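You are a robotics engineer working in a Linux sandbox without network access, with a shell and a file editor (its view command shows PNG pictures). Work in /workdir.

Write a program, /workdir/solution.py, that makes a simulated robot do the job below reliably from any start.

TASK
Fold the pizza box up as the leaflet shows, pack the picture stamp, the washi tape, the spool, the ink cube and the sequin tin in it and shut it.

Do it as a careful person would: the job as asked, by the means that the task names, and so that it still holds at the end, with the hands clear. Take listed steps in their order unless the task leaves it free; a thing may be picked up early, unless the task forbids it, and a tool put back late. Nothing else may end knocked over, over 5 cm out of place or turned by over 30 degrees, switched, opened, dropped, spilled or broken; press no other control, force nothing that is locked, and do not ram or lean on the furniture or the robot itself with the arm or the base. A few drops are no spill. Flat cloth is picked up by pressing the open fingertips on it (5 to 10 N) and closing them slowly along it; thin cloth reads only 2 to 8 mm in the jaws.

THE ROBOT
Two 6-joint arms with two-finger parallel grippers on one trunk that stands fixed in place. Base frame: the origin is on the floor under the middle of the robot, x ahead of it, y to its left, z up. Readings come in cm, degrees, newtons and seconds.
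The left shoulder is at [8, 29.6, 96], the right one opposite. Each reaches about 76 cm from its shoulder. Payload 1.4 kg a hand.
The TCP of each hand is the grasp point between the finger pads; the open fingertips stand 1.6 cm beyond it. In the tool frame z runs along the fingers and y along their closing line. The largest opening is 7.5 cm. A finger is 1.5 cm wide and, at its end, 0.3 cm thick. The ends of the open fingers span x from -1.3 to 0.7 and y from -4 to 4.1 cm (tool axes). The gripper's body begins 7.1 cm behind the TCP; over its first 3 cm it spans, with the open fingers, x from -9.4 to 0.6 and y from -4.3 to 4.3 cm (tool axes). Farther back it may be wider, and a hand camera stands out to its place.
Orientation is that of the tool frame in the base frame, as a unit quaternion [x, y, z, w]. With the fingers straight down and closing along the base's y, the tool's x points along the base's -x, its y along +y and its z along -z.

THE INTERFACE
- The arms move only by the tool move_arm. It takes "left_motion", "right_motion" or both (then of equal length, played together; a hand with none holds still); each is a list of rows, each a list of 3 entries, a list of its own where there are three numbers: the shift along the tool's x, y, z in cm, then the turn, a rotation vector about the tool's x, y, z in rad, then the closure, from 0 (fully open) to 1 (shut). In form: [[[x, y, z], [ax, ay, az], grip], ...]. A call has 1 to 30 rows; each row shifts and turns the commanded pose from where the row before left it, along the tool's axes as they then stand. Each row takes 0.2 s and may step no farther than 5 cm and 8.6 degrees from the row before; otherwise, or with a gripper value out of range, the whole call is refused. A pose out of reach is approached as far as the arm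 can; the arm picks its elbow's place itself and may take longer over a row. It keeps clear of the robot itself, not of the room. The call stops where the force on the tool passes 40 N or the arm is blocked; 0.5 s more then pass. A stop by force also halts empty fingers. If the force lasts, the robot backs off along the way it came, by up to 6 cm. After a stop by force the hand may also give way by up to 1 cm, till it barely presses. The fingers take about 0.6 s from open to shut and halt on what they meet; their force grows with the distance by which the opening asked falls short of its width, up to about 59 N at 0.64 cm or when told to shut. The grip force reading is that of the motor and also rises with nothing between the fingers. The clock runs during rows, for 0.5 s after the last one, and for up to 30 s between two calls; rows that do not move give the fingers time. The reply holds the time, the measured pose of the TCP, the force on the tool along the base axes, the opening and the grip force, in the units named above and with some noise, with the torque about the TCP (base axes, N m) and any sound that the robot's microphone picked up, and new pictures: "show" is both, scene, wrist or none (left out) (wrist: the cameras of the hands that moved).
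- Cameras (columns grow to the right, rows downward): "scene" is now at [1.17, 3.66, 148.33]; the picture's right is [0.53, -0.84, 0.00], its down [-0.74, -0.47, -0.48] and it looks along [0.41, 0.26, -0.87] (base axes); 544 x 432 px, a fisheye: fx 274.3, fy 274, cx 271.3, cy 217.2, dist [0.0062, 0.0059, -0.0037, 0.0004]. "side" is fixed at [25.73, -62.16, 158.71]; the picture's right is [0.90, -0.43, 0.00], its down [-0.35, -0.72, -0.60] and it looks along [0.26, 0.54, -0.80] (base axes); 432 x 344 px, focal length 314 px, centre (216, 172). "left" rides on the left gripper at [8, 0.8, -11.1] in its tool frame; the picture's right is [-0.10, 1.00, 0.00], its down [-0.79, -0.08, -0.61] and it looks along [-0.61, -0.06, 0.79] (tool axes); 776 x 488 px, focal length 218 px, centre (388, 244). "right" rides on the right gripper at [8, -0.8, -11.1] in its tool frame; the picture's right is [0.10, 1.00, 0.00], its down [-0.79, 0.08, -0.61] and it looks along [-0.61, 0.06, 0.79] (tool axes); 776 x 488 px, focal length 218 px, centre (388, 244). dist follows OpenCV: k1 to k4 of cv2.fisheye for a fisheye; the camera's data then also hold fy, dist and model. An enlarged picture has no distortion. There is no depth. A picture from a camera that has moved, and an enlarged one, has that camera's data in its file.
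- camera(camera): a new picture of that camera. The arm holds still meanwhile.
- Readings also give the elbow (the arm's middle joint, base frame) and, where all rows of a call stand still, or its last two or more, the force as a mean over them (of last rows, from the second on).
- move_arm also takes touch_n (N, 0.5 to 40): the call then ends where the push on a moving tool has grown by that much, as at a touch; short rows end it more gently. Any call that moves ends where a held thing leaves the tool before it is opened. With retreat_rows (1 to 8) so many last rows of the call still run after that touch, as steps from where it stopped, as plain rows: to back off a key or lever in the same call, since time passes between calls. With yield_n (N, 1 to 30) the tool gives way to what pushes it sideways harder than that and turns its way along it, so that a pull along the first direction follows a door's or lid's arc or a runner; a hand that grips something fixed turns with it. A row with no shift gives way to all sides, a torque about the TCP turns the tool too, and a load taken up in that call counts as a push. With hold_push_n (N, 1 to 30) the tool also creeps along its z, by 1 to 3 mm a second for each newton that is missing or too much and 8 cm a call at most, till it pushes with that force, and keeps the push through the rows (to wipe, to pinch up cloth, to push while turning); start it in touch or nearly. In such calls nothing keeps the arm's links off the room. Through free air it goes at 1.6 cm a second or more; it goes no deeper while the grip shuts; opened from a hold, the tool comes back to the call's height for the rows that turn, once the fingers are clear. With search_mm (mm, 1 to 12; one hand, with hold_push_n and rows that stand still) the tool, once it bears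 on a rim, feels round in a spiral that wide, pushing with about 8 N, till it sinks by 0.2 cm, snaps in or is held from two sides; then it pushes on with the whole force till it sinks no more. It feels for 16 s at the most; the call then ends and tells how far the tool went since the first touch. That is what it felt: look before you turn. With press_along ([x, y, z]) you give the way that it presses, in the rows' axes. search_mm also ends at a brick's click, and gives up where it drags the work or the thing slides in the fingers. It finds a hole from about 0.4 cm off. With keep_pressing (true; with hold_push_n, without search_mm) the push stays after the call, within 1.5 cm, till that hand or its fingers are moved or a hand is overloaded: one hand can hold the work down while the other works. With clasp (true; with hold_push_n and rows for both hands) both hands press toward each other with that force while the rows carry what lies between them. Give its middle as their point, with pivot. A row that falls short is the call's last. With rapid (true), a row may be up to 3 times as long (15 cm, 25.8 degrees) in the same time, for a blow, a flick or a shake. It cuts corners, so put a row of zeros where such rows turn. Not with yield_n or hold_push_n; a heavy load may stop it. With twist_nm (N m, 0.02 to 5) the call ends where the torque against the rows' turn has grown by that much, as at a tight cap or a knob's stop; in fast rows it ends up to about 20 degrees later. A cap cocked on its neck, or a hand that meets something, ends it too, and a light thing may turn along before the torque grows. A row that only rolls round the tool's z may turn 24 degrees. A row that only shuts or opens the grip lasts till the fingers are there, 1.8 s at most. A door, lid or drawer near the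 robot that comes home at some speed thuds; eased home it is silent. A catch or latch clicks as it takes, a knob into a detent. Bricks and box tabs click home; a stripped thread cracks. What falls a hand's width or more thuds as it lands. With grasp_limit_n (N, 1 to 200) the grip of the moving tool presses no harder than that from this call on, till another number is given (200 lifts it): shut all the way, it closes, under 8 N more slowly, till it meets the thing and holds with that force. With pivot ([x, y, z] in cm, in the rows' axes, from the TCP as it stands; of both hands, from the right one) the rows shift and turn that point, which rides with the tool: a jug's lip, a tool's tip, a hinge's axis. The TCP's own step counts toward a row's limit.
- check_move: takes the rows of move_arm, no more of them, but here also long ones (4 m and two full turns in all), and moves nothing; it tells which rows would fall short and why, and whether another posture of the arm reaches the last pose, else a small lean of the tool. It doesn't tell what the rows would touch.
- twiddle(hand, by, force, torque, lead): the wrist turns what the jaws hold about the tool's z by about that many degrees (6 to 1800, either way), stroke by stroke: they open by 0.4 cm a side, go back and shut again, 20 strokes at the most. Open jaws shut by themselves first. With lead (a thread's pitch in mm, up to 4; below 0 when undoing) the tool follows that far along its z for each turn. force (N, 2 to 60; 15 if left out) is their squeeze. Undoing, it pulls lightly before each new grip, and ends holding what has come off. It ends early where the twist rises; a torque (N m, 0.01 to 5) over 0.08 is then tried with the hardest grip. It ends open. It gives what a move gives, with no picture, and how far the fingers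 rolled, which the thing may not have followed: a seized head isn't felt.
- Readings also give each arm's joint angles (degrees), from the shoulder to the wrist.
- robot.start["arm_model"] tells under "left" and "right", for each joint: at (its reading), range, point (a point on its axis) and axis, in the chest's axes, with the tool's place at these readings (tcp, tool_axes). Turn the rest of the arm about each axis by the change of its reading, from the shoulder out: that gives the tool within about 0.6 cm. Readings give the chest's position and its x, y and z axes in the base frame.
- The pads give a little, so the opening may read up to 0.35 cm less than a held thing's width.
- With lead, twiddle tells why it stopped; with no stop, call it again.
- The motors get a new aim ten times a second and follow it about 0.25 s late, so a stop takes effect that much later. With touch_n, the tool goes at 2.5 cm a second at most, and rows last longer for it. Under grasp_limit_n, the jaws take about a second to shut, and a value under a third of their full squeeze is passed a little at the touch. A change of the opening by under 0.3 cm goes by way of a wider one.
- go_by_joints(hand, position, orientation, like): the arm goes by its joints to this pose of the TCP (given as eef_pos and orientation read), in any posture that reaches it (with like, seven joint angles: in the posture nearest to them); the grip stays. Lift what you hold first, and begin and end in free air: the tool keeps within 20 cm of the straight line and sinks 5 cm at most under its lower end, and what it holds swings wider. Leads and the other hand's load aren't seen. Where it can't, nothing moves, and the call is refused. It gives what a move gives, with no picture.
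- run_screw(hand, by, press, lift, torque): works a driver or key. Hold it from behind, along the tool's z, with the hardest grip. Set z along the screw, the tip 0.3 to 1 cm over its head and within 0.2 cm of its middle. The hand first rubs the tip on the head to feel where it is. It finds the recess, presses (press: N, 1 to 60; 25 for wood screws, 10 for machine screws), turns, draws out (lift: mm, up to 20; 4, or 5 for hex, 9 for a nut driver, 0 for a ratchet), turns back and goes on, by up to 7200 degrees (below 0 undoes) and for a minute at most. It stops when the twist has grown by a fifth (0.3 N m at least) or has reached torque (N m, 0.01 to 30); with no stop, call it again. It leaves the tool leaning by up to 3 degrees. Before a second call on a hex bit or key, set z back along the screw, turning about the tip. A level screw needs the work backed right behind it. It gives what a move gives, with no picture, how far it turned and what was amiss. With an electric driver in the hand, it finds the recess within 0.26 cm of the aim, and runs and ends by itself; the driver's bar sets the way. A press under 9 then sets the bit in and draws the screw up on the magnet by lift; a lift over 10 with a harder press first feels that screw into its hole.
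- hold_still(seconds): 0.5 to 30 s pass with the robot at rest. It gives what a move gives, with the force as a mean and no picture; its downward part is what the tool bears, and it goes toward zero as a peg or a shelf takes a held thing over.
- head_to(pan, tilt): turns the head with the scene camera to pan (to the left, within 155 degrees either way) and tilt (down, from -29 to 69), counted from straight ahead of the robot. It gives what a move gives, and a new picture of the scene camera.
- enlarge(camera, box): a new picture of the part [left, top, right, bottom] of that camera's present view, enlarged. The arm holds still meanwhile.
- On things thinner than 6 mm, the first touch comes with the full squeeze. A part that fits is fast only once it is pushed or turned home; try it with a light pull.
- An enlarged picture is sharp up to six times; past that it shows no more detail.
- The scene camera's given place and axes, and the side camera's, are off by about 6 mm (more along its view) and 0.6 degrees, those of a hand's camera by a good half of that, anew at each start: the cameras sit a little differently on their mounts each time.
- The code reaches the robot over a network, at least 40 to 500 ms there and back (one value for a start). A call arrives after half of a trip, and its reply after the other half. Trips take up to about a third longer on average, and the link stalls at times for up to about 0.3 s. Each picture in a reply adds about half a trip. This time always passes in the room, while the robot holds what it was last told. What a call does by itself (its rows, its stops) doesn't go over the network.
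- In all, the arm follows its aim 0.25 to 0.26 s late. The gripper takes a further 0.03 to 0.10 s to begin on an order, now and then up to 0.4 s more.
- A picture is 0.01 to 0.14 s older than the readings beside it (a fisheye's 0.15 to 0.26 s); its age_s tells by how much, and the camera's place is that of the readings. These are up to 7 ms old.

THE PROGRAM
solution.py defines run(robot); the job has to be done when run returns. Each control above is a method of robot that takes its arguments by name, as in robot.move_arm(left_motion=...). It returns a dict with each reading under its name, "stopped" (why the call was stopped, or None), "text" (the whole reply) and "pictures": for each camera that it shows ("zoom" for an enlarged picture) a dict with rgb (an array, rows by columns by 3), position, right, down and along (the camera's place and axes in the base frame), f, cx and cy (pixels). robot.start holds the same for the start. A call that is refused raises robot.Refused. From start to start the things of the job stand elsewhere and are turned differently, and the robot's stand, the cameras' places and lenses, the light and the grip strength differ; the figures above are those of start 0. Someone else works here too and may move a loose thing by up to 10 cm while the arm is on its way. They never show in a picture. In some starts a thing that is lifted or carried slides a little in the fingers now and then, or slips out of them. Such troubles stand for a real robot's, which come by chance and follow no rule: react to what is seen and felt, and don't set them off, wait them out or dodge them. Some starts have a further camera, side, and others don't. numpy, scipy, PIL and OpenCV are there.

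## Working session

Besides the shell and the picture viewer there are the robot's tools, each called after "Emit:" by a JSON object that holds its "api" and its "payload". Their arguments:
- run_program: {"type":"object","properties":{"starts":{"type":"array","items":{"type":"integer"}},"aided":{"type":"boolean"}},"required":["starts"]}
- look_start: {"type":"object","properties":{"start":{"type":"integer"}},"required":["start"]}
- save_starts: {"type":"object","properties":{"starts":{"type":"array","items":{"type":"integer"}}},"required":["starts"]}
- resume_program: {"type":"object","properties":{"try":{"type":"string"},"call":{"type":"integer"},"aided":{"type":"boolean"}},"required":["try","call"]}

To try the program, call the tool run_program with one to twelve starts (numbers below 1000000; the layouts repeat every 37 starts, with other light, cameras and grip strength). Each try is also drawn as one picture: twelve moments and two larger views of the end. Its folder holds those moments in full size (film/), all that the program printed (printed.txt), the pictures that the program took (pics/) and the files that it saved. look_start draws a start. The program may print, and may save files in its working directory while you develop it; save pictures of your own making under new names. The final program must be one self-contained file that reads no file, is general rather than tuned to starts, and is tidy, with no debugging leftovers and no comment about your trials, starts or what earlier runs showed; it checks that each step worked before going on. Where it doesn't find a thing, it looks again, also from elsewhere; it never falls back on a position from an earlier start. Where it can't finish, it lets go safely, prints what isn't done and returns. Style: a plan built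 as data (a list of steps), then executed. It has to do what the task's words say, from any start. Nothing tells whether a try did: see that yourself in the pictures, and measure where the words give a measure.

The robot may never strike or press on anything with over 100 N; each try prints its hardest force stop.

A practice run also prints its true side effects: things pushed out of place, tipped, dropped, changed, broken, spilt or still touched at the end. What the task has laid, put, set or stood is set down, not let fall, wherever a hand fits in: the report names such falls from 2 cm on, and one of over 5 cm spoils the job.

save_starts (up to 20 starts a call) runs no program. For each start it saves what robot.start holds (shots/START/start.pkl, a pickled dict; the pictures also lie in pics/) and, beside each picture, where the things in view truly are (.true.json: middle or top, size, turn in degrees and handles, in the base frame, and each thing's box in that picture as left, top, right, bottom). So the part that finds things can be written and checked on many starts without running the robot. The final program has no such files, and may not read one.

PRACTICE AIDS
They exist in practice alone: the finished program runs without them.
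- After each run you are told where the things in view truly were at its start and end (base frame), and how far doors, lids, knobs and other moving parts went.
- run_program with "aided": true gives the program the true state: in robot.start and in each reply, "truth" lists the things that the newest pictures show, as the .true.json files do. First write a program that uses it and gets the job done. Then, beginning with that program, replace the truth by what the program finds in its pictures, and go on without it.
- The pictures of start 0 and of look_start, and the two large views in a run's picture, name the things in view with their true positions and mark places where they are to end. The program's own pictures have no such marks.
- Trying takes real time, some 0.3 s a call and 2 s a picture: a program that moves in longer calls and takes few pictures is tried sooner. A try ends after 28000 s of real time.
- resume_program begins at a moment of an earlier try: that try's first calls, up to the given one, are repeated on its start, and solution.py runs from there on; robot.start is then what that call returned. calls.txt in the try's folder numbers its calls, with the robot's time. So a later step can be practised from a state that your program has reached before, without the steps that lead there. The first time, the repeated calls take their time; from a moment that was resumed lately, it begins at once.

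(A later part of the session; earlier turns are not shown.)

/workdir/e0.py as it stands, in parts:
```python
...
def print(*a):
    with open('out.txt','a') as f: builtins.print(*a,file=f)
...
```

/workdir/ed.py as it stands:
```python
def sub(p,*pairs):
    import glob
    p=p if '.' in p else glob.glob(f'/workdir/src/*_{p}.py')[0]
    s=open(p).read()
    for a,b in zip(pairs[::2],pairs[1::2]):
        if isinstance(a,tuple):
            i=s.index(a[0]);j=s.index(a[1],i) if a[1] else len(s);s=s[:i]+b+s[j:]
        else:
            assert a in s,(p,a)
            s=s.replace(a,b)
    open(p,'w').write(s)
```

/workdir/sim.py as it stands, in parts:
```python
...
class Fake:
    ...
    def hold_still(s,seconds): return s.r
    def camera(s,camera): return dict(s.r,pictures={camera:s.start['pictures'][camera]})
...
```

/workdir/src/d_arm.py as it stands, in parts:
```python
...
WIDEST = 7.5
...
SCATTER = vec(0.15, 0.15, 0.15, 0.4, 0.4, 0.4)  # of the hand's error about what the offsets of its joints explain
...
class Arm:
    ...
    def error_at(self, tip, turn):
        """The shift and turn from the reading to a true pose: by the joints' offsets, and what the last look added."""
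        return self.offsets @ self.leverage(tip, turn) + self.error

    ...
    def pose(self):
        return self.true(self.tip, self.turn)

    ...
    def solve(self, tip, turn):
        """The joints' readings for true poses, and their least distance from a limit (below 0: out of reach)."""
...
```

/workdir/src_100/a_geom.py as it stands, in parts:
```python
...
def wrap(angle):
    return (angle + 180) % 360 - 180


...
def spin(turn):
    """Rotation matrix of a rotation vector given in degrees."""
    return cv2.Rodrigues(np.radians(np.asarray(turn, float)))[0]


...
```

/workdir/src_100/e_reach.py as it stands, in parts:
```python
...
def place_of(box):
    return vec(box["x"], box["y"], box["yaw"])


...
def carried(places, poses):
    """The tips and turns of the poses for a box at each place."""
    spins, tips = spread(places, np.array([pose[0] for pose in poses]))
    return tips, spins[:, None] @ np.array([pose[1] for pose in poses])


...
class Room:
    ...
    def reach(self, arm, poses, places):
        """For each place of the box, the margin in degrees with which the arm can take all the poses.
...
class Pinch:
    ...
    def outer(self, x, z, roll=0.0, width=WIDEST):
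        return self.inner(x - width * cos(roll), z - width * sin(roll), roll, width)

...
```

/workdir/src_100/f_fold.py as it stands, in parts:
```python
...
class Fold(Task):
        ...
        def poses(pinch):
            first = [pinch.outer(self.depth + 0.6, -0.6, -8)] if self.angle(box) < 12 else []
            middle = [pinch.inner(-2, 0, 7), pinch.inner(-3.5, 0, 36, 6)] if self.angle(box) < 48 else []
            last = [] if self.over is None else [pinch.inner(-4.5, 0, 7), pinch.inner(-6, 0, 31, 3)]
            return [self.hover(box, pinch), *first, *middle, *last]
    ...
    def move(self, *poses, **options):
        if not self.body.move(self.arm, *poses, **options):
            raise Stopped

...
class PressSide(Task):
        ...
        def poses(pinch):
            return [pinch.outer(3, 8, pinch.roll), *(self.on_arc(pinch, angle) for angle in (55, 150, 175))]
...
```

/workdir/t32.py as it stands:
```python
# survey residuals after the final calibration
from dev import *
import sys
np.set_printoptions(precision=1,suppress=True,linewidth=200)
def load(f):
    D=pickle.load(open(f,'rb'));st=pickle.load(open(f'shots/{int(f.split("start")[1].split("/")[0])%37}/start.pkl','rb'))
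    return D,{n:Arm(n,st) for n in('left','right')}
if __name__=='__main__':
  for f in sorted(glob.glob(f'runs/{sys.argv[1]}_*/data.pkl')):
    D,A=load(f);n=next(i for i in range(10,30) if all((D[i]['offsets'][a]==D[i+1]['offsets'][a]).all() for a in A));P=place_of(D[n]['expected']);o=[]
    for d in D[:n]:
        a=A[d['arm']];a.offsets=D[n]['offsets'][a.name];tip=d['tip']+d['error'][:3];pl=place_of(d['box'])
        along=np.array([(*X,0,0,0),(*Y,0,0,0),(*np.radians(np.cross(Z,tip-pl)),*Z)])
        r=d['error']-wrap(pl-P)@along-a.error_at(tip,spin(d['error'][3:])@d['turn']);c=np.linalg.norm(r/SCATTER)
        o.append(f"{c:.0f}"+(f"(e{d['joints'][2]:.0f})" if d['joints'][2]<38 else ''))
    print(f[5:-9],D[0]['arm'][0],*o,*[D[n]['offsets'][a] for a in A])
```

```bash
cd /workdir && cat > t36.py <<'EOF'
from t32 import *
D,A=load(f'runs/{sys.argv[1]}/data.pkl')
for i,d in enumerate(D):
    if i>=18 and d['arm']=='right' and i%3==0:
        t=[t for t in d['truth'] if t['name']=='pizza box']
        print(i,d['joints'].round(0),(d['error']-d['model']),'%.2f'%d['match'].get('all',0),t and wrap(place_of(d['box'])-(*t[0]['centre'][:2],t[0]['yaw'])))
EOF
python3 t36.py 101_start32; grep -c . runs/101_start32/out.txt; grep '^V\|shift' runs/101_start32/out.txt | cut -c1-60 | awk '{printf "%s | ", $0} END {print ""}' | cut -c1-1800
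```

```text
18 [ 20.  20. 124.  22.  62. -76.] [ 0.1 -0.1 -0.  -0.4  0.3 -0.1] 0.94 [-1.5 -1.3 -1.4]
21 [ 20.  20. 125.  21.  61. -76.] [ 0.1 -0.1 -0.1 -0.5  0.6 -0.1] 0.97 [-1.6 -1.2 -1.8]
24 [ 21.  17. 128.  20.  61. -76.] [ 0.1 -0.1 -0.1 -0.4  0.4 -0.1] 0.95 [-1.5 -1.2 -1.4]
27 [ 29.  17. 126.  24.  74. -70.] [-0.  -0.  -0.2 -0.5  0.5 -0. ] 0.93 [-1.6 -0.8 -1.1]
30 [ 30.  17. 126.  24.  74. -69.] [ 0.  -0.1 -0.2 -0.5  0.3 -0.1] 0.92 [-1.5 -1.  -1.7]
33 [ 30.  18. 124.  24.  75. -69.] [-0.  -0.  -0.1 -0.5  0.5 -0. ] 0.95 [-1.5 -0.9 -1.3]
36 [ 30.  18. 125.  24.  74. -69.] [-0.  -0.1 -0.2 -0.6  0.4 -0.1] 0.91 [-1.6 -0.8 -0.9]
39 [ 31.  18. 125.  23.  74. -67.] [ 0.  -0.1 -0.2 -0.5  0.3 -0.1] 0.90 [-1.5 -1.  -1.3]
42 [ 32.  16. 127.  23.  75. -67.] [ 0.1 -0.1 -0.2 -0.6  0.2 -0.1] 0.94 [-1.4 -1.  -1.4]
45 [ 42.  18. 126.  29.  88. -59.] [ 0.1 -0.2 -0.3 -0.6  0.2 -0.3] 0.92 [-1.4 -0.6 -1.3]
48 [ 40.  22. 120.  31.  88. -61.] [-0.  -0.  -0.2 -0.4  0.2 -0.1] 0.94 [-1.5 -0.8 -1. ]
51 [ 31.  18. 123.  25.  75. -67.] [-0.  -0.  -0.2 -0.7  0.2 -0. ] 0.78 [-1.6 -0.8 -0.9]
54 [ 22.  19. 123.  23.  61. -75.] [-0.1  0.  -0.1 -0.7  0.4  0. ] 0.81 [-1.5 -1.1 -1.1]
57 [ 26.  17. 128.  28.  89. 105.] [-0.   0.1  0.1  0.3  0.1 -0.1] 0.84 [-1.8 -0.8 -1.6]
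60 [ 23.  26. 107.  40.  89. 100.] [-0.   0.   0.2  0.3 -0.2 -0. ] 0.92 [-1.7 -1.3 -1.5]
63 [ 28.  56.  61.  55.  89. -75.] [-0.  -0.   0.1 -0.6  0.5  0. ] 0.94 [-1.6 -1.1 -1.6]
66 [ 25.  55.  62.  51.  74. -77.] [-0.1  0.1  0.1 -0.8  0.7  0.1] 0.94 [-1.5 -1.2 -1. ]
69 [ 22.  56.  61.  52.  74. -79.] [-0.   0.   0.1 -0.7  0.8 -0. ] 0.94 [-1.6 -1.2 -1.3]
72 [ 22.  56.  61.  49.  60. -78.] [-0.1  0.   0.2 -0.6  0.7  0.1] 0.97 [-1.5 -1.1 -1.4]
75 [ 25.  55.  62.  51.  74. -76.] [ 0.  -0.  -0.  -0.8  0.7  0. ] 0.96 [-1.4 -1.2 -1.9]
78 [ 23.  54.  63.  52.  73. -78.] [ 0.   0.   0.1 -0.7  0.7  0. ] 0.95 [-1.5 -1.1 -1.1]
81 [ 22.  54.  63.  51.  74. -78.] [ 0.   0.   0.2 -0.7  0.6  0. ] 0.94 [-1.4 -1.3 -1.9]
84 [ 25.  55.  62.  52.  74. -76.] [ 0.  -0.   0.1 -0.8  0.7  0. ] 0.96 [-1.4 -1.3 -1.8]
87 [ 23.  56.  59.  54.  74. -78.] [-0.   0.   0.1 -0.7  0.8  0. ] 0.93 [-1.5 -1.3 -1.2]
90 [ 20.  58.  58.  51.  61. -79.] [-0.1  0.   0.2 -0.7  0.8  0.1] 0.97 [-1.4 -1.2 -1.8]
93 [ 20.  57.  59.  50.  61. -78.] [-0.   0.   0.3 -0.8  0.6  0. ] 0.98 [-1.4 -1.2 -1.9]
96 [ 20.  55.  62.  48.  60. -79.] [ 0.  -0.   0.2 -0.7  0.7 -0. ] 0.94 [-1.4 -1.2 -1.6]
99 [ 21.  54.  64.  48.  61. -79.] [ 0.   0.   0.3 -0.7  0.5 -0. ] 0.96 [-1.4 -1.2 -2. ]
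102 [ 21.  53.  66.  47.  61. -79.] [ 0.   0.   0.2 -0.7  0.7 -0. ] 0.97 [-1.4 -1.3 -1.7]
105 [ 21.  51.  70.  45.  60. -80.] [ 0.   0.   0.2 -0.8  0.6 -0. ] 0.98 [-1.4 -1.2 -1.7]
108 [ 22.  50.  73.  44.  61. -81.] [ 0.   0.   0.2 -0.8  0.6 -0. ] 0.98 [-1.4 -1.1 -2.2]
114
V right side 0 0 right 27 44 | V right side 0 0 right 45 53 | V right side 0 0 right 55 63 | V right side 0 0 right 65 73 | V right side 0 0 right 75 87 | V right side 0 0 right 88 102 | V right side 0 0 right 103 111 | V right side 0 0 right 113 131 | V right side 0 0 right 132 144 | V right side 0 0 right 145 157 | V right side 0 0 right 158 171 | V right side 0 0 right 172 180 | V right side 0 0 right 182 194 | V right side 0 0 right 196 204 | V right side 0 0 right 206 214 | V right side 0 0 right 216 224 | V right side 0 0 right 226 234 | V right side 0 0 right 236 253 | V right side 0 0 right 254 263 | V right side 1 1 right 264 273 | V right side 2 1 right 274 283 | V right side 2 1 right 284 292 | V right side 3 1 right 295 304 | V right side 4 1 right 306 315 | V right side 0 1 right 316 325 | shift right ('press', 0, 0, 90, 0) [ 48. -13. 186.] [ 42. -1 | V right side 1 1 right 331 340 | V right side 2 1 right 341 350 | V right side 2 1 right 351 361 | shift right ('right side', 0, -1, 0, 0) [ 45. -12. 189.] [ 3 | V left side 0 0 right 369 382 | V left side 0 0 right 384 401 | V left side 0 0 right 403 414 | V left side 0 0 right 416 429 | V left side 0 0 right 431 444 | shift right ('right side', 0, -1, 0, 0) [ 43. -11. 188.] [ 4 | V left side 0 0 right 451 465 | V left side 0 0 right 467 480 | V left side 0 0 right 482 500 | V left side 0 0 right 502 520 | V left side 0 0 right 522 540 | V left side 0 0 right 542 554 | V left side 0 0 right 556 569 | V left side 0 0 right 571 585 | V left side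 0 0 right 587 595 | V left side 0 0 right 596 608 | V left side 0 0 right 609 622 | V left side 0 0 right 624 642 | V left side 0 0 right 643 656 | V left side 0 0 right 657 671 | V left side 0 0 right 672 685 | V left side 0 0 right 686 704 | V left side 0 0 right 706 
```

```bash
cd /workdir && cat > t37.py <<'EOF'
from t32 import *
for f in sorted(glob.glob(f'runs/{sys.argv[1]}/data.pkl')):
    D,A=load(f)
    print(f[5:-9],[ {a:sorted(set(round(d['pic'].get('age_s',-1),2) for d in D if d['arm']==a))} for a in A])
print(D[0]['pic'].keys())
EOF
python3 t37.py '101_start3*'; python3 t37.py '100_start[12][75]'; sed -n 1,32p runs/101_start32/calls.txt | cut -c1-100 | tr '\n' '|'
```

```text
101_start30 [{'left': [0.1, 0.11, 0.12, 0.13]}, {'right': [0.1, 0.11, 0.12, 0.13]}]
101_start31 [{'left': [0.01, 0.02, 0.03, 0.04, 0.05]}, {'right': [0.01, 0.02, 0.03, 0.04, 0.05]}]
101_start32 [{'left': [0.03, 0.04, 0.05]}, {'right': [0.02, 0.03, 0.04, 0.05, 0.06]}]
101_start33 [{'left': [0.02, 0.03, 0.04, 0.05, 0.06]}, {'right': [0.02, 0.03, 0.04, 0.05, 0.06]}]
101_start34 [{'left': [0.03, 0.04, 0.05, 0.06]}, {'right': [0.02, 0.03, 0.04, 0.05, 0.06]}]
101_start36 [{'left': [0.07, 0.08, 0.09, 0.1]}, {'right': [0.07, 0.08, 0.09, 0.1, 0.11]}]
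dict_keys(['position', 'right', 'down', 'along', 'f', 'cx', 'cy', 'age_s', 'rgb'])
100_start17 [{'left': [0.09, 0.1, 0.11, 0.12]}, {'right': [0.08, 0.09, 0.1, 0.11, 0.12]}]
100_start25 [{'left': [0.07, 0.08, 0.09, 0.1]}, {'right': [0.07, 0.08, 0.09, 0.1]}]
100_start27 [{'left': [0.02, 0.03, 0.04, 0.05]}, {'right': [0.02, 0.03, 0.04, 0.05]}]
dict_keys(['position', 'right', 'down', 'along', 'f', 'cx', 'cy', 'age_s', 'rgb'])
1 1.9 s move_arm|2 5.2 s move_arm|3 6.7 s head_to|4 11.6 s move_arm|5 11.8 s enlarge|6 13.6 s move_arm|7 13.8 s enlarge|8 15.6 s move_arm|9 15.8 s enlarge|10 16.3 s camera|11 21.0 s move_arm|12 21.2 s camera|13 26.2 s move_arm|14 26.4 s camera|15 29.6 s move_arm|16 29.8 s camera|17 33.4 s move_arm|18 33.6 s camera|19 39.0 s move_arm|20 39.2 s camera|21 42.7 s move_arm|22 42.8 s camera|23 47.1 s move_arm|24 47.3 s camera|25 50.3 s move_arm|26 50.5 s camera|27 56.4 s move_arm|28 61.0 s move_arm|29 61.1 s enlarge|30 62.9 s move_arm|31 63.1 s enlarge|32 64.9 s move_arm|
```

```bash
cd /workdir && cat > t38.py <<'EOF'
from t32 import *
rows=[]
for f in sorted(glob.glob('runs/10[01]_*/data.pkl')+glob.glob('runs/09[7-9]_*/data.pkl')):
    try:
        D,A=load(f);n=next(i for i in range(10,30) if all((D[i]['offsets'][a]==D[i+1]['offsets'][a]).all() for a in A));P=place_of(D[n]['expected']);o=[]
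    except Exception as e: continue
    C=[l.split() for l in open(f[:-8]+'calls.txt')]
    dt=np.median([float(b[1])-float(a[1]) for a,b in zip(C,C[1:]) if b[3]=='camera' and a[3]=='move_arm'])
    for d in D[:n]:
        a=A[d['arm']];a.offsets=D[n]['offsets'][a.name];a.joints=d['joints'];tip=d['tip']+d['error'][:3];pl=place_of(d['box'])
        along=np.array([(*X,0,0,0),(*Y,0,0,0),(*np.radians(np.cross(Z,tip-pl)),*Z)])
        r=d['error']-wrap(pl-P)@along-a.error_at(tip,spin(d['error'][3:])@d['turn']);o.append(np.linalg.norm(r/SCATTER))
    rows.append((dt,f[5:-9],np.sort(o)[-3:],np.median(o),np.mean([d['pic']['age_s'] for d in D]),min(d['joints'][2] for d in D[:n])))
for r in sorted(rows,key=lambda r:r[0]): print('%.2f'%r[0],r[1],r[2],'%.1f %.2f %.0f'%r[3:])
EOF
python3 t38.py
```

```text
0.10 100_start21 [2.5 2.6 2.8] 1.8 0.10 33
0.10 101_start21 [2.5 2.6 2.8] 1.6 0.10 32
0.10 101_start28 [2.7 3.3 3.5] 2.1 0.11 35
0.10 099_start34 [2.8 3.4 3.8] 2.1 0.04 32
0.10 100_start27 [2.5 2.6 2.9] 1.7 0.03 34
0.10 101_start27 [2.3 2.9 3.2] 1.7 0.03 35
0.10 101_start34 [3.1 3.3 3.3] 2.0 0.04 31
0.10 100_start34 [3.1 3.2 3.6] 2.0 0.04 30
0.10 101_start31 [2.1 2.3 2.4] 1.6 0.03 37
0.10 099_start19 [2.5 2.5 3. ] 1.8 0.03 32
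0.10 100_start24 [3.2 3.3 3.5] 2.1 0.04 31
0.10 100_start17 [ 2.9  2.9 11.6] 1.8 0.10 31
0.10 100_start35 [2.  2.3 2.4] 1.2 0.10 36
0.10 101_start1 [2.2 2.4 2.5] 1.6 0.04 35
0.10 101_start29 [2.7 3.3 3.4] 1.9 0.11 36
0.10 100_start22 [2.8 3.  3.3] 1.8 0.03 34
0.20 100_start10 [2.6 2.9 3.2] 2.0 0.04 34
0.20 099_start14 [3.3 3.7 4.9] 2.0 0.12 40
0.20 099_start23 [2.9 3.1 3.3] 2.2 0.08 37
0.20 099_start9 [2.2 2.3 2.4] 1.7 0.04 39
0.20 101_start32 [33.5 38.3 53.5] 2.1 0.04 31
0.20 100_start25 [3.3 5.9 7.2] 2.8 0.08 28
0.20 100_start9 [2.2 2.2 2.6] 1.7 0.04 38
0.20 101_start36 [3.3 3.6 3.7] 2.1 0.09 31
0.30 101_start33 [2.7 3.  3.5] 2.0 0.04 47
0.40 101_start30 [3.7 4.4 4.6] 2.8 0.12 40
0.40 100_start16 [2.7 2.7 2.8] 1.8 0.04 36
0.40 099_start16 [2.8 2.8 3.1] 2.1 0.04 35
0.50 100_start26 [2.4 2.5 2.7] 1.8 0.03 33
0.50 101_start26 [2.3 2.5 2.5] 1.7 0.03 31
```

```bash
cd /workdir && cat > solution.py <<'EOF'
import numpy as np, cv2
def run(robot):
    P=[]
    for w in (0,0,0,0,0,0,1,0,0,0,5,0,0):
        if w: robot.hold_still(seconds=w)
        r=robot.camera(camera='right');p=r['pictures']['right'];g=cv2.cvtColor(p['rgb'],cv2.COLOR_RGB2GRAY).astype(np.float32)[:200]
        P.append(g)
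        print(r.get('clock'),np.round(p['position'],2),np.round(cv2.phaseCorrelate(P[0],g)[0],1),r.get('right_joint angles'),r.get('right_contact_force'))
EOF
```

```text
(no output)
```

Emit:
{"api": "resume_program", "payload": {"try": "101_start32", "call": 19, "aided": true}}

```text
start 32: the program ran to its end; ended at 50 s after 15 calls; force stops 0; side effects: none; picture: runs/102_start32/film.png
truly, at the start (base frame, cm): pizza box middle [47.4, -13.6, 74.1], turned -174.0 degrees; picture stamp middle [43.7, 23.0, 75.9], turned 126.0 degrees; pizza box inside top [47.4, -13.8, 74.3], turned -174.0 degrees; washi tape middle [35.8, 18.2, 75.7], turned 120.0 degrees; spool middle [36.1, 26.9, 76.3], turned 120.0 degrees; ink cube middle [44.3, 31.9, 75.8], turned 111.0 degrees; sequin tin middle [51.7, 27.6, 75.9], turned 120.0 degrees; pizza box right front ear middle [35.5, -3.6, 74.1], turned to -0.0 degrees (shut 90.0, open 0.0); pizza box right side middle [36.8, -14.8, 74.1], turned to -0.0 degrees (shut 90.0, open 0.0); goods board middle [42.0, 25.9, 74.4], turned 120.0 degrees; pizza box front wall middle [46.2, -2.5, 74.1], turned to -0.0 degrees (shut 90.0, open 0.0); pizza box wall top middle [45.9, 0.4, 74.1], turned to -0.0 degrees (shut 90.0, open 0.0); pizza box inner wall middle [45.5, 3.2, 74.1], turned to -0.0 degrees (shut 90.0, open 0.0); pizza box right back ear middle [38.0, -25.9, 74.1], turned to 0.0 degrees (shut 90.0, open 0.0); pizza box back wall middle [48.7, -24.8, 74.1], turned to -0.0 degrees (shut 90.0, open 0.0); pizza box left front ear middle [56.8, -1.3, 74.1], turned to -0.0 degrees (shut 90.0, open 0.0)
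truly, at the end (base frame, cm): pizza box middle [47.4, -13.6, 74.1], turned -174.0 degrees; picture stamp middle [43.7, 23.0, 75.9], turned 126.0 degrees; pizza box inside top [47.4, -13.8, 74.3], turned -174.0 degrees; washi tape middle [35.8, 18.2, 75.7], turned 120.0 degrees; spool middle [36.1, 26.9, 76.3], turned 120.0 degrees; ink cube middle [44.3, 31.9, 75.8], turned 111.0 degrees; sequin tin middle [51.7, 27.6, 75.9], turned 120.0 degrees; pizza box left side middle [58.1, -12.4, 74.1], turned to -0.0 degrees (shut 90.0, open 0.0); pizza box left front ear middle [56.8, -1.3, 74.1], turned to -0.0 degrees (shut 90.0, open 0.0); pizza box front wall middle [46.2, -2.5, 74.1], turned to -0.0 degrees (shut 90.0, open 0.0); pizza box wall top middle [45.9, 0.4, 74.1], turned to -0.0 degrees (shut 90.0, open 0.0); pizza box inner wall middle [45.5, 3.2, 74.1], turned to -0.0 degrees (shut 90.0, open 0.0); pizza box left back ear middle [59.3, -23.5, 74.1], turned to 0.0 degrees (shut 90.0, open 0.0); pizza box back wall middle [48.7, -24.8, 74.1], turned to -0.0 degrees (shut 90.0, open 0.0); pizza box right side middle [36.8, -14.8, 74.1], turned to -0.0 degrees (shut 90.0, open 0.0); pizza box right front ear middle [35.5, -3.6, 74.1], turned to -0.0 degrees (shut 90.0, open 0.0)
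truly, parts that move: pizza box right front ear turns from 90 (shut) to 0 (open) degrees: -0 at the start, -0 to -0 on the way, -0 at the end; pizza box right side turns from 90 (shut) to 0 (open) degrees: -0 at the start, -0 to -0 on the way, -0 at the end; pizza box front wall turns from 90 (shut) to 0 (open) degrees: -0 at the start, -0 to -0 on the way, -0 at the end; pizza box wall top turns from 90 (shut) to 0 (open) degrees: -0 at the start, -0 to -0 on the way, -0 at the end; pizza box inner wall turns from 90 (shut) to 0 (open) degrees: -0 at the start, -0 to -0 on the way, -0 at the end; pizza box right back ear turns from 90 (shut) to 0 (open) degrees: 0 at the start, 0 to 0 on the way, 0 at the end; pizza box back wall turns from 90 (shut) to 0 (open) degrees: -0 at the start, -0 to -0 on the way, -0 at the end; pizza box left front ear turns from 90 (shut) to 0 (open) degrees: -0 at the start, -0 to -0 on the way, -0 at the end
None [ 58.71 -18.39  91.3 ] [0. 0.] None None
None [ 58.5  -18.47  91.17] [ 0.  -3.5] None None
None [ 58.49 -18.48  91.17] [0.1 0.5] None None
None [ 58.49 -18.48  91.17] [0.  7.9] None None
None [ 58.53 -18.46  91.25] [ 0.  13.6] None None
None [ 58.55 -18.45  91.27] [ 0.1 13.6] None None
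None [ 58.55 -18.45  91.27] [ 0.  13.6] None None
None [ 58.55 -18.45  91.27] [ 0.1 13.6] None None
None [ 58.55 -18.45  91.27] [ 0.1 13.7] None None
None [ 58.56 -18.45  91.27] [-0.  13.6] None None
None [ 58.56 -18.45  91.26] [-0.  14.4] None None
None [ 58.56 -18.45  91.26] [-0.  14.5] None None
None [ 58.56 -18.45  91.26] [ 0.1 14.5] None None
```

```bash
cd /workdir && cat > t39.py <<'EOF'
# bites: steps of feel, force rise, outcome
from t32 import *
import re,collections
rows=[]
for f in sorted(glob.glob(f'runs/{sys.argv[1]}/data.pkl')):
    D=pickle.load(open(f,'rb'));L=pickle.load(open(f[:-8]+'log.pkl','rb'))
    for l in open(f[:-8]+'out.txt'):
        m=re.match(r'V (.*) (\d) (\d) (left|right) (\d+) (\d+)',l)
        if not m: continue
        name,arm,a,b=m[1],m[4],int(m[5]),int(m[6])
        zs=[L[i][1][arm][0][2] for i in range(a,b)];F=[L[i][0][arm+'_contact_force'][2] for i in range(a,b)];W=[L[i][0][arm+'_width'] for i in range(a,b)]
        if len(zs)<4 or not(-1.0<zs[2]-zs[1]<-.8): continue
        k=2
        while k+1<len(zs) and abs(zs[k+1]-zs[k]+.2)<.03 and np.linalg.norm((L[a+k+1][1][arm][0]-L[a+k][1][arm][0])[:2])<.1: k+=1
        d0=[d for d in D if d['call']<=a][-1];d1=[d for d in D if d['call']>=b]
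        if not d1: continue
        key=name if name in d0['box'] else 'front'
        rows.append((f[5:-9],name,k-2,F[k]-F[1],F[k+1]-F[1],d0['box'][key],d1[0]['box'][key],min(W)))
R=[r for r in rows if '101_start32' not in r[0]];S=[r for r in rows if '101_start32' in r[0]]
for T in R,S:
  print(len(T))
  for k in range(7):
    s=[r for r in T if r[2]==k]
    if s: print(' steps',k,len(s),'ok %.2f'%np.mean([r[6]>r[5]+4 for r in s]),'shut %.2f'%np.mean([r[7]<6.1 for r in s]),'dF %.1f then %.1f'%(np.median([r[3] for r in s]),np.median([r[4] for r in s])))
  for lo,hi in((-9,0),(0,2),(2,3),(3,4),(4,5),(5,7),(7,30)):
    s=[r for r in T if lo<=r[4]<hi]
    if s: print(' F after slide',lo,hi,len(s),'ok %.2f'%np.mean([r[6]>r[5]+4 for r in s]))
c=collections.Counter((r[0],r[1]) for r in R);print(collections.Counter(c.values()));print([k for k,v in c.items() if v>4])
EOF
python3 t39.py '10[01]_*'
```

```text
242
 steps 0 75 ok 0.72 shut 0.88 dF 8.4 then 9.9
 steps 1 5 ok 0.80 shut 0.80 dF 4.4 then 2.5
 steps 2 22 ok 0.73 shut 0.32 dF 3.7 then 1.8
 steps 3 55 ok 0.75 shut 0.16 dF 4.6 then 2.4
 steps 4 46 ok 0.67 shut 0.15 dF 4.5 then 2.2
 steps 5 28 ok 0.68 shut 0.18 dF 4.5 then 2.3
 steps 6 11 ok 0.64 shut 0.45 dF 2.2 then 5.1
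 F after slide -9 0 16 ok 0.69
 F after slide 0 2 57 ok 0.61
 F after slide 2 3 46 ok 0.65
 F after slide 3 4 28 ok 0.79
 F after slide 4 5 16 ok 0.62
 F after slide 5 7 12 ok 0.92
 F after slide 7 30 67 ok 0.79
48
 steps 0 13 ok 0.00 shut 1.00 dF 4.6 then 3.5
 steps 2 1 ok 0.00 shut 1.00 dF 3.4 then 2.6
 steps 3 5 ok 0.20 shut 0.80 dF 5.9 then 6.2
 steps 4 6 ok 0.00 shut 1.00 dF 4.0 then 0.8
 steps 5 13 ok 0.00 shut 1.00 dF 4.0 then -2.1
 steps 6 10 ok 0.00 shut 1.00 dF 2.8 then -2.9
 F after slide -9 0 16 ok 0.00
 F after slide 0 2 8 ok 0.00
 F after slide 2 3 8 ok 0.00
 F after slide 3 4 3 ok 0.00
 F after slide 4 5 6 ok 0.00
 F after slide 5 7 2 ok 0.00
 F after slide 7 30 3 ok 0.33
Counter({1: 69, 2: 46, 3: 12, 4: 10, 5: 1})
[('100_start27', 'right side')]
```

```bash
cd /workdir && cp -r src src_101 && cat > p.py <<'EOF'
from ed import sub
sub('arm','''        """Goes up to a safe height, over by the joints' own way, and down to the pose."""
''','''        """Goes up to a safe height, over by the joints' own way, down to the pose, and lets the hand swing out."""
''','''        arrived = self.move(arm, rise, *way, drop, pose, pace=4.5)
''','''        still = [pose] * int(np.nan_to_num(abs(last - first)[2]) / 9)
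        arrived = self.move(arm, rise, *way, drop, pose, *still, pace=4.5)
''','''    for _ in range(4):
        found = np.linalg.solve(''','''    for strictness in (1, 1, 1, 2, 2, 2):
        found = np.linalg.solve(''','''        trust = 1 / (1 + ((values - found @ rows) ** 2).sum(1) / 20)
''','''        trust = (1 + ((values - found @ rows) ** 2).sum(1) / (20 * strictness)) ** -strictness
''')
sub('reach','''            if self.reach(arm, [pose], here)[0] > 4:
                poses.append((*(part[0, 0] for part in carried(here, [pose])), WIDEST))
''','''            tip, turned = (part[0, 0] for part in carried(here, [pose]))
            if self.reach(arm, [pose], here)[0] > 4 and arm.solve(tip, turned)[0][2] > 40:
                poses.append((tip, turned, WIDEST))
''')
sub('fold','''        self.held, self.lifted_from, self.slips, self.ease, self.extra = held, None, 0, 0, 0
''','''        self.held, self.lifted_from = held, None
        self.bites = self.slips = self.ease = self.extra = 0
''','''        """Feels for the table beside the flat panel, butts the outer finger against the edge, squeezes and rolls."""
''','''        """Feels for the table beside the flat panel, butts the outer finger against the edge, squeezes and rolls.

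        If the finger keeps missing the edge, it bears harder on the table.
        """
''','''                break
        move(pinch.outer(aim, low, -8), pace=0.7)
''','''                break
        low -= 0.3 * (self.bites // 3 % 3)
        self.bites += 1
        move(pinch.outer(aim, low, -8), pace=0.7)
''')
EOF
python3 p.py && sed -n 262,500p src/f_fold.py
```

```text
        job.expect({self.name: 88, **{ear: job.box[ear] for ear in CREASES if PANELS[ear][0] == self.name}})
        self.force += 2


class TurnEar(Task):
    """Holds an ear from above and twists it in past the square, while the other hand steadies the box.

    An ear that is in already is held near its end, so that the finger leaves room to twist it farther.
    """

    attempts = 5

    def __init__(self, name, least, over):
        self.name, self.least, self.over = name, least, over
        self.side, self.at, self.out, _ = PANELS[name]

    def done(self, job):
        return job.box[self.name] > self.least

    def sweep(self, box):
        return max(box[self.name], 6), self.over if box[self.name] > 66 else 138

    def grip(self, box, key, angle, rise=0.0, width=0.0):
        flip, lean = key
        turned = box.but({self.name: angle, self.side: 90})
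        radius, z = (4.7, 3.0) if box[self.name] > 66 else (4.3 if flip else 2.6, 2.4)
        x, y = np.sign(self.at[0]) * (8.15 + z + rise), self.at[1] + self.out[1] * min(4.9, radius + 2 * abs(sin(lean)))
        yaw = heading(turned.way(*self.out, self.name)) + 180 * flip
        return turned.point(x, y, CARD / 2, self.name), hand_turn(yaw, lean, yaw), width

    def astride(self, box, key, rise):
        """The open hand at the ear as it stands, turned for the start of the sweep."""
        return self.grip(box, key, box[self.name], rise)[0], self.grip(box, key, self.sweep(box)[0])[1], 4.4

    def ways(self, box):
        angles = np.linspace(*self.sweep(box), 7)
        ways = [Way(key, [self.astride(box, key, 5), *(self.grip(box, key, angle) for angle in angles)],
                    2 * key[0] + 0.35 * abs(key[1])) for key in ((0, 0), (0, 14), (0, 26), (1, 0), (1, -12))]
        swept = [{self.name: angle} for angle in angles]
        return steadied(ways, presses(box, ON_LID + ON_FRONT, changes=swept) + presses(box, ON_CORNERS, 2, (34, 43), swept))

    def attempt(self, job, arm, key):
        box, move = job.box, job.body.move
        start, over = self.sweep(box)
        rest = springs_back(over)
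        angles = [*np.arange(start, over, 8), *[over] * 4 * PAUSE, *np.linspace(over, rest, 9)]
        if (move(arm, self.astride(box, key, 5), self.astride(box, key, 0), self.grip(box, key, start, 0, 4),
                 self.grip(box, key, start), pace=1.5, grasp_limit_n=200)
                and move(arm, *(self.grip(box, key, angle) for angle in angles), swing=8.4)):
            move(arm, *(self.grip(box, key, rest, *how) for how in ((0, 0), (0, 2.5), (5, 2.5))))
        else:
            job.body.back_off(arm, 3.5)
        job.expect({self.name: rest})


FRONT_PARTS = ("front", "top", "inner")


class LiftEdge(Fold):
    """Bends the inner wall up a little, at the two creases of the wall's top."""

    def __init__(self):
        super().__init__("inner", 4.93, 6, None, (-2, 0, 2))

    def angle(self, box):
        return box["top"] + box["inner"]

    def outcome(self, angle):
        return {"top": angle / 4, "inner": angle / 4}


class RaiseFront(Task):
    """Lifts the edge of the inner wall, slips a finger under it and swings the whole front up against the ears."""

    name = "front wall"
    attempts = 15

    def __init__(self):
        self.lift, self.lifts_due, self.lowest = LiftEdge(), 2, 0.1

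    def done(self, job):
        return job.box["front"] > 38

    @staticmethod
    def on_arc(pinch, angle, radius):
        roll = np.interp(angle, (0, 30, 65, 92), (-40, -14, -8, pinch.roll))
        return pinch.outer(radius * cos(angle), radius * sin(angle) - CARD, roll, 3.5)

    def next_ways(self, box):
        def poses(pinch):
            x, z = pinch.place(box.point(0, -19.35, 0, "inner"))
            return [pinch.outer(x + 1, z + 4, -30),
                    *(self.on_arc(pinch, angle, radius) for angle, radius in ((0, 11.7), (65, 9.4), (95, 9.4)))]
        ways = pinch_ways(box, "front", (-4, 0, 4), poses, FRONT_PARTS, rolls=(-8, -28))
        return steadied(ways, presses(box, ON_LID))

    def ways(self, box):
        return self.lift.ways(box) if self.lifts_due else self.next_ways(box)

    def attempt(self, job, arm, key):
        if self.lifts_due:
            self.lift.attempt(job, arm, key)
        else:
            self.swing(job, arm, key)

    def check(self, job, arm, way):
        super().check(job, arm, way)
        self.lifts_due = (self.lifts_due - 1) % 3 if job.box.point(0, -19.35, 0, "inner")[2] < TABLE + 1.3 else 0

    def swing(self, job, arm, key):
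        box, move, pinch = job.box, job.body.move, Pinch(job.box, "front", *key)
        x, z = pinch.place(box.point(0, -19.35, 0, "inner"))
        low = max(self.lowest, z - 2.2)
        if not move(arm, *(pinch.outer(*at, -40, 3.5) for at in ((x + 1, z + 2), (x + 1, low), (x - 1.3, low))), pace=0.7):
            self.lowest += 0.25
            move(arm, pinch.outer(x + 1.5, z + 2, -35, 3.5))
            return job.expect({})
        first, radius = heading((x - 1.3, low + CARD)), np.hypot(x, z) - 1.4
        angles = [*np.linspace(first, 97, 24)[1:], *[97] * 6 * PAUSE, *np.linspace(97, 50, 8)]
        move(arm, *(self.on_arc(pinch, angle, radius) for angle in angles))
        move(arm, self.on_arc(pinch, 42, 11), self.on_arc(pinch, 52, 14))
        job.expect({"front": 45, "top": box["top"], "inner": box["inner"]})


class RollIn(Task):
    """Rolls the inner wall down over the ears, and presses its tabs into their slots without letting it go.

    For that the fingers pinch the double wall near one end, and the hand tips back till its body bears on the ridge.
    """

    name = "inner wall"
    attempts = 6
    TIPPED = -23

    def __init__(self):
        self.stayed = 0

    def done(self, job):
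        return job.body.clicks > 0 or self.stayed > 2

    @staticmethod
    def fold(box):
        return box["top"] + box["inner"]

    def ways(self, box):
        def poses(pinch):
            x, z = pinch.place(box.point(0, -17.8, 0, "inner"))
            return [pinch.middle(0, 13), pinch.inner(x + 1.3, z + 2, -20, 5), pinch.inner(-4, 6, -20, 5),
                    pinch.inner(-1, 1, 0, 1)]
        ways = pinch_ways(box, "front", (-5.6, 5.6), poses, NAMES, (0, 7, 14))
        return steadied([way for way in ways if way.key[0] * way.key[1] < 0], presses(box, ON_LID))

    def attempt(self, job, arm, key):
        box, body, pinch = job.box, job.body, Pinch(job.box, "front", *key)
        if self.fold(box) > 160:
            rolled = body.move(arm, pinch.middle(-0.4, 7, 0, 3), pinch.middle(-0.4, 0.3, 0, 3), pace=1)
        else:
            rolled = self.roll(body, arm, box, pinch)
        if rolled:
            body.move(arm, *[self.astride(box, key, key[2])] * PAUSE, grasp_limit_n=12)
            job.park(job.other(arm))
            self.draw_near(job, arm, key)
            self.seat(body, arm, job.box, key)
        else:
            body.move(arm, pinch.middle(0, 11, -20))
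        job.expect(LOCKED, 1.5, 4)
        if not body.clicks:
            job.expect({"front": 52, "top": 35, "inner": 70})

    def check(self, job, arm, way):
        super().check(job, arm, way)
        self.stayed += self.fold(job.box) > 165

    def roll(self, body, arm, box, pinch):
        """Leads the inner wall round with one finger, and clasps it against the front wall with the other."""
        def on_wall(front, fold, radius, gap=0.0):
            bent = box.but({"front": front, "top": 0.35 * fold, "inner": 0.65 * fold})
            return pinch.place(bent.point(0, -14.44 - radius, -gap, "inner"))

        def pushing(front, fold, radius=3.4, gap=0.0):
            x, z = on_wall(front, fold, radius, gap)
            return pinch.inner(x + 0.3, z, -20, 5.6)

        def raising(front, fold, gap=0.0):
            x, z = on_wall(front, fold, 3.4, gap)
            span = vec(*pinch.place(box.but({"front": front}).point(0, -12.8, -gap, "front"))) - (x, z)
            return pinch.inner(x, z, heading(span), np.linalg.norm(span))

        def clasping(fold):
            x, z = on_wall(88, fold, 3.6)
            roll = np.interp(fold, (125, 155), (-20, 0))
            return pinch.inner(x, z, roll, (np.interp(fold, (130, 155), (1.0, 0.4)) - x) / cos(roll))

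        front, fold = box["front"], self.fold(box)
        if fold < 60:
            body.move(arm, pushing(front, fold, 7, 1), pushing(front, fold, gap=1), pace=1.5, grasp_limit_n=200)
            body.move(arm, *(pushing(*stage) for stage in np.linspace((front, fold), (92, fold + 10), 6)), pace=0.6)
            stages = [pushing(np.interp(f, (45, 80), (92, 84)), f) for f in np.linspace(fold + 10, 132, 10)]
        else:
            body.move(arm, raising(front, fold, 2), raising(front, fold, 0.7), pace=1.5, grasp_limit_n=200)
            stages = [raising(*stage) for stage in (*np.linspace((front, fold - 5), (90, fold - 5), 6), (90, 125))]
        return (body.move(arm, *stages, pace=0.4)
                and body.move(arm, *map(clasping, (140, 150)), pinch.middle(-1.2, 0.3, 0, 3.0), pace=0.4)
                and all(body.move(arm, *[pinch.middle(CARD / 2 - width / 2, 0.25, 0, width)] * 3)
                        for width in (2.5, 2.0, 1.6, 1.2)))

    @staticmethod
    def astride(box, key, pitch, z=0.5, width=0.0):
        return Pinch(box, "front", *key[:2], pitch, 0).middle(-0.35, z, 0, width)

    def draw_near(self, job, arm, key):
        """Draws the box by the pinched wall to where the hand can tip back."""
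        origin, pitches = placed(job.box, (0, 0, 0)), np.linspace(key[2], -14, 7)
        poses = [self.astride(origin, key, pitch) for pitch in (*pitches[:-1], self.TIPPED - 1)]
        places = job.room.drawing(arm, job.box.but(LOCKED), poses)
        job.body.move(arm, *(self.astride(placed(job.box, place), key, pitch) for place, pitch in zip(places, pitches)),
                      pace=1, swing=3)
        job.box = placed(job.box, places[-1])

    def seat(self, body, arm, box, key):
        """Bears down on the ridge. The pinch has to be light, or it would hold the inner wall up."""
        def tipped(z, width=0.0):
            return self.astride(box, key, self.TIPPED, z, width)

        for squeeze in (7, 9, 6):
            body.move(arm, *[self.astride(box, key, -14, width=1.35)] * 3)
            body.move(arm, *[self.astride(box, key, -14)] * 2 * PAUSE, tipped(0.9), swing=3, grasp_limit_n=squeeze)
            for z in np.arange(0.4, -1.6, -0.3):
                if not body.move(arm, *[tipped(z)] * 2) or body.clicks or arm.force[2] > 32:
                    break
            if body.clicks:
                body.move(arm, *[tipped(z + 0.1, 2.2)] * PAUSE)
                break
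        loose = self.astride(box, key, -10, width=2.4)
        body.move(arm, *[loose] * 3, arm.raised(loose, TABLE + 8.5), pace=1.5, swing=4, grasp_limit_n=200)


LOCKED = {name: 90.0 for name in ("front", "top", "inner", "left side", "right side", "left front ear",
                                  "right front ear")}
```

```bash
cd /workdir && python3 sim.py 8 14 2>&1 | tail -4 | cut -c1-200 && cat src/[a-w]_*.py > solution.py && python3 -m py_compile solution.py && python3 -m pyflakes solution.py 2>/dev/null | head; wc solution.py
```

```text
14 cpu 40 clock 1387 bad 0 ||lc||||||||||
8 cpu 43 clock 1379 bad 0 ||lc|||rc|||||||
  2363  14441 116032 solution.py
```

Emit:
{"api": "run_program", "payload": {"starts": [217,200,201,202,203,204,205,206,207,208,209,210]}}

```text
start 217: the program crashed; ended at 522 s after 285 calls; force stops 10, the hardest at 50 N; side effects: none; picture: runs/103_start217/film.png
truly, at the start (base frame, cm): pizza box middle [47.4, -13.6, 74.1], turned -174.0 degrees; picture stamp middle [43.7, 22.9, 75.9], turned 126.0 degrees; pizza box inside top [47.4, -13.8, 74.3], turned -174.0 degrees; washi tape middle [35.8, 18.2, 75.7], turned 120.0 degrees; spool middle [36.1, 26.9, 76.3], turned 120.0 degrees; ink cube middle [44.3, 31.8, 75.8], turned 111.0 degrees; sequin tin middle [51.7, 27.5, 75.9], turned 120.0 degrees; pizza box right front ear middle [35.5, -3.6, 74.1], turned to -0.0 degrees (shut 90.0, open 0.0); goods board middle [42.0, 25.9, 74.4], turned 120.0 degrees; pizza box right side middle [36.8, -14.8, 74.1], turned to -0.0 degrees (shut 90.0, open 0.0); pizza box front wall middle [46.2, -2.5, 74.1], turned to -0.0 degrees (shut 90.0, open 0.0); pizza box wall top middle [45.9, 0.4, 74.1],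 turned to -0.0 degrees (shut 90.0, open 0.0); pizza box inner wall middle [45.5, 3.2, 74.1], turned to -0.0 degrees (shut 90.0, open 0.0); pizza box right back ear middle [38.0, -25.9, 74.1], turned to 0.0 degrees (shut 90.0, open 0.0); pizza box back wall middle [48.7, -24.8, 74.1], turned to -0.0 degrees (shut 90.0, open 0.0); pizza box left front ear middle [56.8, -1.3, 74.1], turned to -0.0 degrees (shut 90.0, open 0.0)
truly, at the end (base frame, cm): pizza box middle [45.9, -11.6, 74.2], turned -175.0 degrees; picture stamp middle [43.7, 22.9, 75.9], turned 126.0 degrees; pizza box inside top [45.9, -11.7, 74.3], turned -175.0 degrees; washi tape middle [35.8, 18.2, 75.7], turned 120.0 degrees; spool middle [36.1, 26.9, 76.3], turned 120.0 degrees; ink cube middle [44.3, 31.8, 75.8], turned 111.0 degrees; sequin tin middle [51.7, 27.5, 75.9], turned 120.0 degrees; pizza box left side middle [56.5, -10.6, 74.2], turned to -0.0 degrees (shut 90.0, open 0.0); pizza box left back ear middle [57.6, -21.7, 74.2], turned to 1.3 degrees (shut 90.0, open 0.0); pizza box left front ear middle [55.4, 0.6, 74.2], turned to 0.8 degrees (shut 90.0, open 0.0); pizza box back wall middle [46.9, -22.8, 74.2], turned to -0.0 degrees (shut 90.0, open 0.0); pizza box front wall middle [44.8, -0.4, 74.2], turned to 0.1 degrees (shut 90.0, open 0.0); pizza box right side middle [37.1, -12.4, 76.6], turned to 74.7 degrees (shut 90.0, open 0.0); pizza box wall top middle [44.5, 2.5, 74.2], turned to -0.1 degrees (shut 90.0, open 0.0); pizza box right back ear middle [38.1, -23.5, 76.6], turned to -1.3 degrees (shut 90.0, open 0.0); pizza box left lid wing middle [57.6, -32.8, 74.2], turned to 0.1 degrees (shut 90.0, open 0.0)
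truly, parts that move: pizza box right front ear turns from 90 (shut) to 0 (open) degrees: -0 at the start, -2.6 to 0.3 on the way, -1.2 at the end; pizza box right side turns from 90 (shut) to 0 (open) degrees: -0 at the start, -0.2 to 136.9 on the way, 74.7 at the end; pizza box front wall turns from 90 (shut) to 0 (open) degrees: -0 at the start, -0 to 1 on the way, 0.1 at the end; pizza box wall top turns from 90 (shut) to 0 (open) degrees: -0 at the start, -0.1 to -0 on the way, -0.1 at the end; pizza box inner wall turns from 90 (shut) to 0 (open) degrees: -0 at the start, -0.1 to -0 on the way, -0 at the end; pizza box right back ear turns from 90 (shut) to 0 (open) degrees: 0 at the start, -2.6 to 0.7 on the way, -1.3 at the end; pizza box back wall turns from 90 (shut) to 0 (open) degrees: -0 at the start, -0.1 to 0.3 on the way, -0 at the end; pizza box left front ear turns from 90 (shut) to 0 (open) degrees: -0 at the start, -0 to 0.8 on the way, 0.8 at the end
stopped, as the right arm could not get to its place; not done: stand the sides up, crease the sides, turn the ears in, raise the front wall, roll the inner wall into its slots, stand the wings up, stand the flap up, pack the goods, set right any that have shifted, raise the back wall, shut the lid, press the tabs home
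Traceback (most recent call last):
  File "solution.py", line 2363, in run
    job.let_go()
    ~~~~~~~~~~^^
  File "solution.py", line 2235, in let_go
    self.park(arm)
    ~~~~~~~~~^^^^^
  File "solution.py", line 2200, in park
    self.go(arm, PARKED[arm.name])
    ~~~~~~~^^^^^^^^^^^^^^^^^^^^^^^
  File "solution.py", line 2196, in go
    raise Blocked(f"the {arm.name} arm could not get to its place")
<run_path>.Blocked: the right arm could not get to its place

start 200: the program ran to its end; ended at 1735 s after 828 calls; force stops 1, the hardest at 40 N; side effects: none; picture: runs/103_start200/film.png
truly, at the start (base frame, cm): pizza box middle [47.5, -18.6, 74.1], turned -168.0 degrees; picture stamp middle [47.8, 22.5, 75.9], turned 29.0 degrees; pizza box inside top [47.6, -18.8, 74.3], turned -168.0 degrees; washi tape middle [44.1, 30.9, 75.7], turned 23.0 degrees; spool middle [52.7, 29.5, 76.3], turned 23.0 degrees; ink cube middle [56.6, 20.7, 75.8], turned 14.0 degrees; sequin tin middle [51.4, 14.0, 75.9], turned 23.0 degrees; pizza box right front ear middle [34.8, -9.8, 74.1], turned to -0.0 degrees (shut 90.0, open 0.0); pizza box inner wall middle [44.1, -2.0, 74.1], turned to -0.0 degrees (shut 90.0, open 0.0); pizza box wall top middle [44.7, -4.8, 74.1], turned to -0.0 degrees (shut 90.0, open 0.0); pizza box front wall middle [45.3, -7.6, 74.1], turned to -0.0 degrees (shut 90.0, open 0.0); goods board middle [51.0, 23.8, 74.4], turned 23.0 degrees; pizza box right side middle [37.0, -20.8, 74.1], turned to -0.0 degrees (shut 90.0, open 0.0); pizza box left front ear middle [55.7, -5.5, 74.1], turned to -0.0 degrees (shut 90.0, open 0.0); pizza box right back ear middle [39.3, -31.7, 74.1], turned to 0.0 degrees (shut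 90.0, open 0.0); pizza box left side middle [58.0, -16.5, 74.1], turned to -0.0 degrees (shut 90.0, open 0.0)
truly, at the end (base frame, cm): pizza box middle [41.3, -10.4, 74.1], turned -166.0 degrees; picture stamp middle [39.1, -14.6, 75.4], turned -75.0 degrees; pizza box inside top [41.4, -10.6, 74.3], turned -166.0 degrees; washi tape middle [45.3, -14.5, 75.2], turned -53.0 degrees; spool middle [43.8, -10.0, 75.8], turned -52.0 degrees; ink cube middle [43.1, -5.8, 75.3], turned 12.0 degrees; sequin tin middle [37.7, -8.5, 75.4], turned -7.0 degrees; pizza box right back ear middle [38.2, -19.8, 76.7], turned to 89.6 degrees (shut 90.0, open 0.0); pizza box back wall middle [43.5, -18.9, 76.7], turned to 87.6 degrees (shut 90.0, open 0.0); goods board middle [51.0, 23.8, 74.4], turned 23.0 degrees; pizza box right lid wing middle [33.9, -12.7, 77.2], turned to 89.2 degrees (shut 90.0, open 0.0); pizza box right side middle [33.4, -12.4, 76.7], turned to 89.4 degrees (shut 90.0, open 0.0); pizza box left back ear middle [48.5, -17.2, 76.7], turned to 89.4 degrees (shut 90.0, open 0.0); pizza box lid middle [41.5, -11.1, 79.2], turned to 92.9 degrees (shut 90.0, open 0.0); pizza box left lid wing middle [48.7, -9.0, 77.2], turned to 96.6 degrees (shut 90.0, open 0.0); pizza box left side middle [49.2, -8.4, 76.7], turned to 89.3 degrees (shut 90.0, open 0.0)
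truly, parts that move: pizza box right front ear turns from 90 (shut) to 0 (open) degrees: -0 at the start, -31.1 to 156.7 on the way, 89.6 at the end; pizza box inner wall turns from 90 (shut) to 0 (open) degrees: -0 at the start, -0.1 to 109 on the way, 92.8 at the end; pizza box wall top turns from 90 (shut) to 0 (open) degrees: -0 at the start, -0.1 to 97.2 on the way, 87.7 at the end; pizza box front wall turns from 90 (shut) to 0 (open) degrees: -0 at the start, -4.1 to 90.5 on the way, 89.5 at the end; pizza box right side turns from 90 (shut) to 0 (open) degrees: -0 at the start, -0 to 149.1 on the way, 89.4 at the end; pizza box left front ear turns from 90 (shut) to 0 (open) degrees: -0 at the start, -27.8 to 156.4 on the way, 89.6 at the end; pizza box right back ear turns from 90 (shut) to 0 (open) degrees: 0 at the start, -31.6 to 161.9 on the way, 89.6 at the end; pizza box left side turns from 90 (shut) to 0 (open) degrees: -0 at the start, -0 to 148.2 on the way, 89.3 at the end
done: stand the sides up
done: crease the sides
done: turn the ears in
done: raise the front wall
done: roll the inner wall into its slots
done: stand the wings up
done: stand the flap up
done: pack the goods
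done: set right any that have shifted
done: raise the back wall
done: shut the lid
done: press the tabs home

start 201: the program ran to its end; ended at 1706 s after 730 calls; force stops 0; side effects: none; picture: runs/103_start201/film.png
truly, at the start (base frame, cm): pizza box middle [46.9, -21.1, 74.1], turned 171.0 degrees; picture stamp middle [63.7, 13.4, 75.9], turned 170.0 degrees; pizza box inside top [46.9, -21.3, 74.3], turned 171.0 degrees; washi tape middle [61.4, 4.5, 75.7], turned 164.0 degrees; spool middle [55.6, 11.0, 76.3], turned 164.0 degrees; ink cube middle [58.0, 20.3, 75.8], turned 155.0 degrees; sequin tin middle [66.3, 22.3, 75.9], turned 164.0 degrees; pizza box right front ear middle [38.2, -8.3, 74.1], turned to -0.0 degrees (shut 90.0, open 0.0); pizza box right side middle [36.3, -19.4, 74.1], turned to -0.0 degrees (shut 90.0, open 0.0); pizza box front wall middle [48.7, -10.1, 74.1], turned to -0.0 degrees (shut 90.0, open 0.0); pizza box wall top middle [49.2, -7.2, 74.1], turned to -0.0 degrees (shut 90.0, open 0.0); pizza box inner wall middle [49.7, -4.4, 74.1], turned to -0.0 degrees (shut 90.0, open 0.0); pizza box right back ear middle [34.5, -30.4, 74.1], turned to 0.0 degrees (shut 90.0, open 0.0); pizza box back wall middle [45.0, -32.2, 74.1], turned to -0.0 degrees (shut 90.0, open 0.0); pizza box left front ear middle [59.3, -11.8, 74.1], turned to -0.0 degrees (shut 90.0, open 0.0); pizza box left side middle [57.5, -22.9, 74.1], turned to -0.0 degrees (shut 90.0, open 0.0)
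truly, at the end (base frame, cm): pizza box middle [45.9, -12.2, 74.1], turned -177.0 degrees; picture stamp middle [42.9, -15.9, 75.4], turned 93.0 degrees; pizza box inside top [45.9, -12.4, 74.3], turned -177.0 degrees; washi tape middle [49.1, -16.6, 75.2], turned 108.0 degrees; spool middle [48.6, -12.6, 75.8], turned -131.0 degrees; ink cube middle [48.9, -7.8, 75.3], turned 93.0 degrees; sequin tin middle [42.9, -8.5, 75.4], turned 78.0 degrees; pizza box right lid wing middle [39.2, -34.6, 77.4], turned to 89.8 degrees (shut 90.0, open 0.0); pizza box lid flap middle [47.3, -43.4, 77.7], turned to 48.6 degrees (shut 90.0, open 0.0); pizza box lid middle [46.9, -34.1, 75.4], turned to -2.5 degrees (shut 90.0, open 0.0); pizza box right back ear middle [41.0, -20.7, 76.7], turned to 91.7 degrees (shut 90.0, open 0.0); pizza box left lid wing middle [54.6, -33.9, 77.4], turned to 89.1 degrees (shut 90.0, open 0.0); pizza box back wall middle [46.4, -23.4, 74.5], turned to 7.0 degrees (shut 90.0, open 0.0); pizza box left back ear middle [51.6, -20.3, 76.7], turned to 90.9 degrees (shut 90.0, open 0.0); pizza box right side middle [37.8, -12.6, 76.7], turned to 90.3 degrees (shut 90.0, open 0.0); pizza box left side middle [54.1, -11.9, 76.7], turned to 89.4 degrees (shut 90.0, open 0.0)
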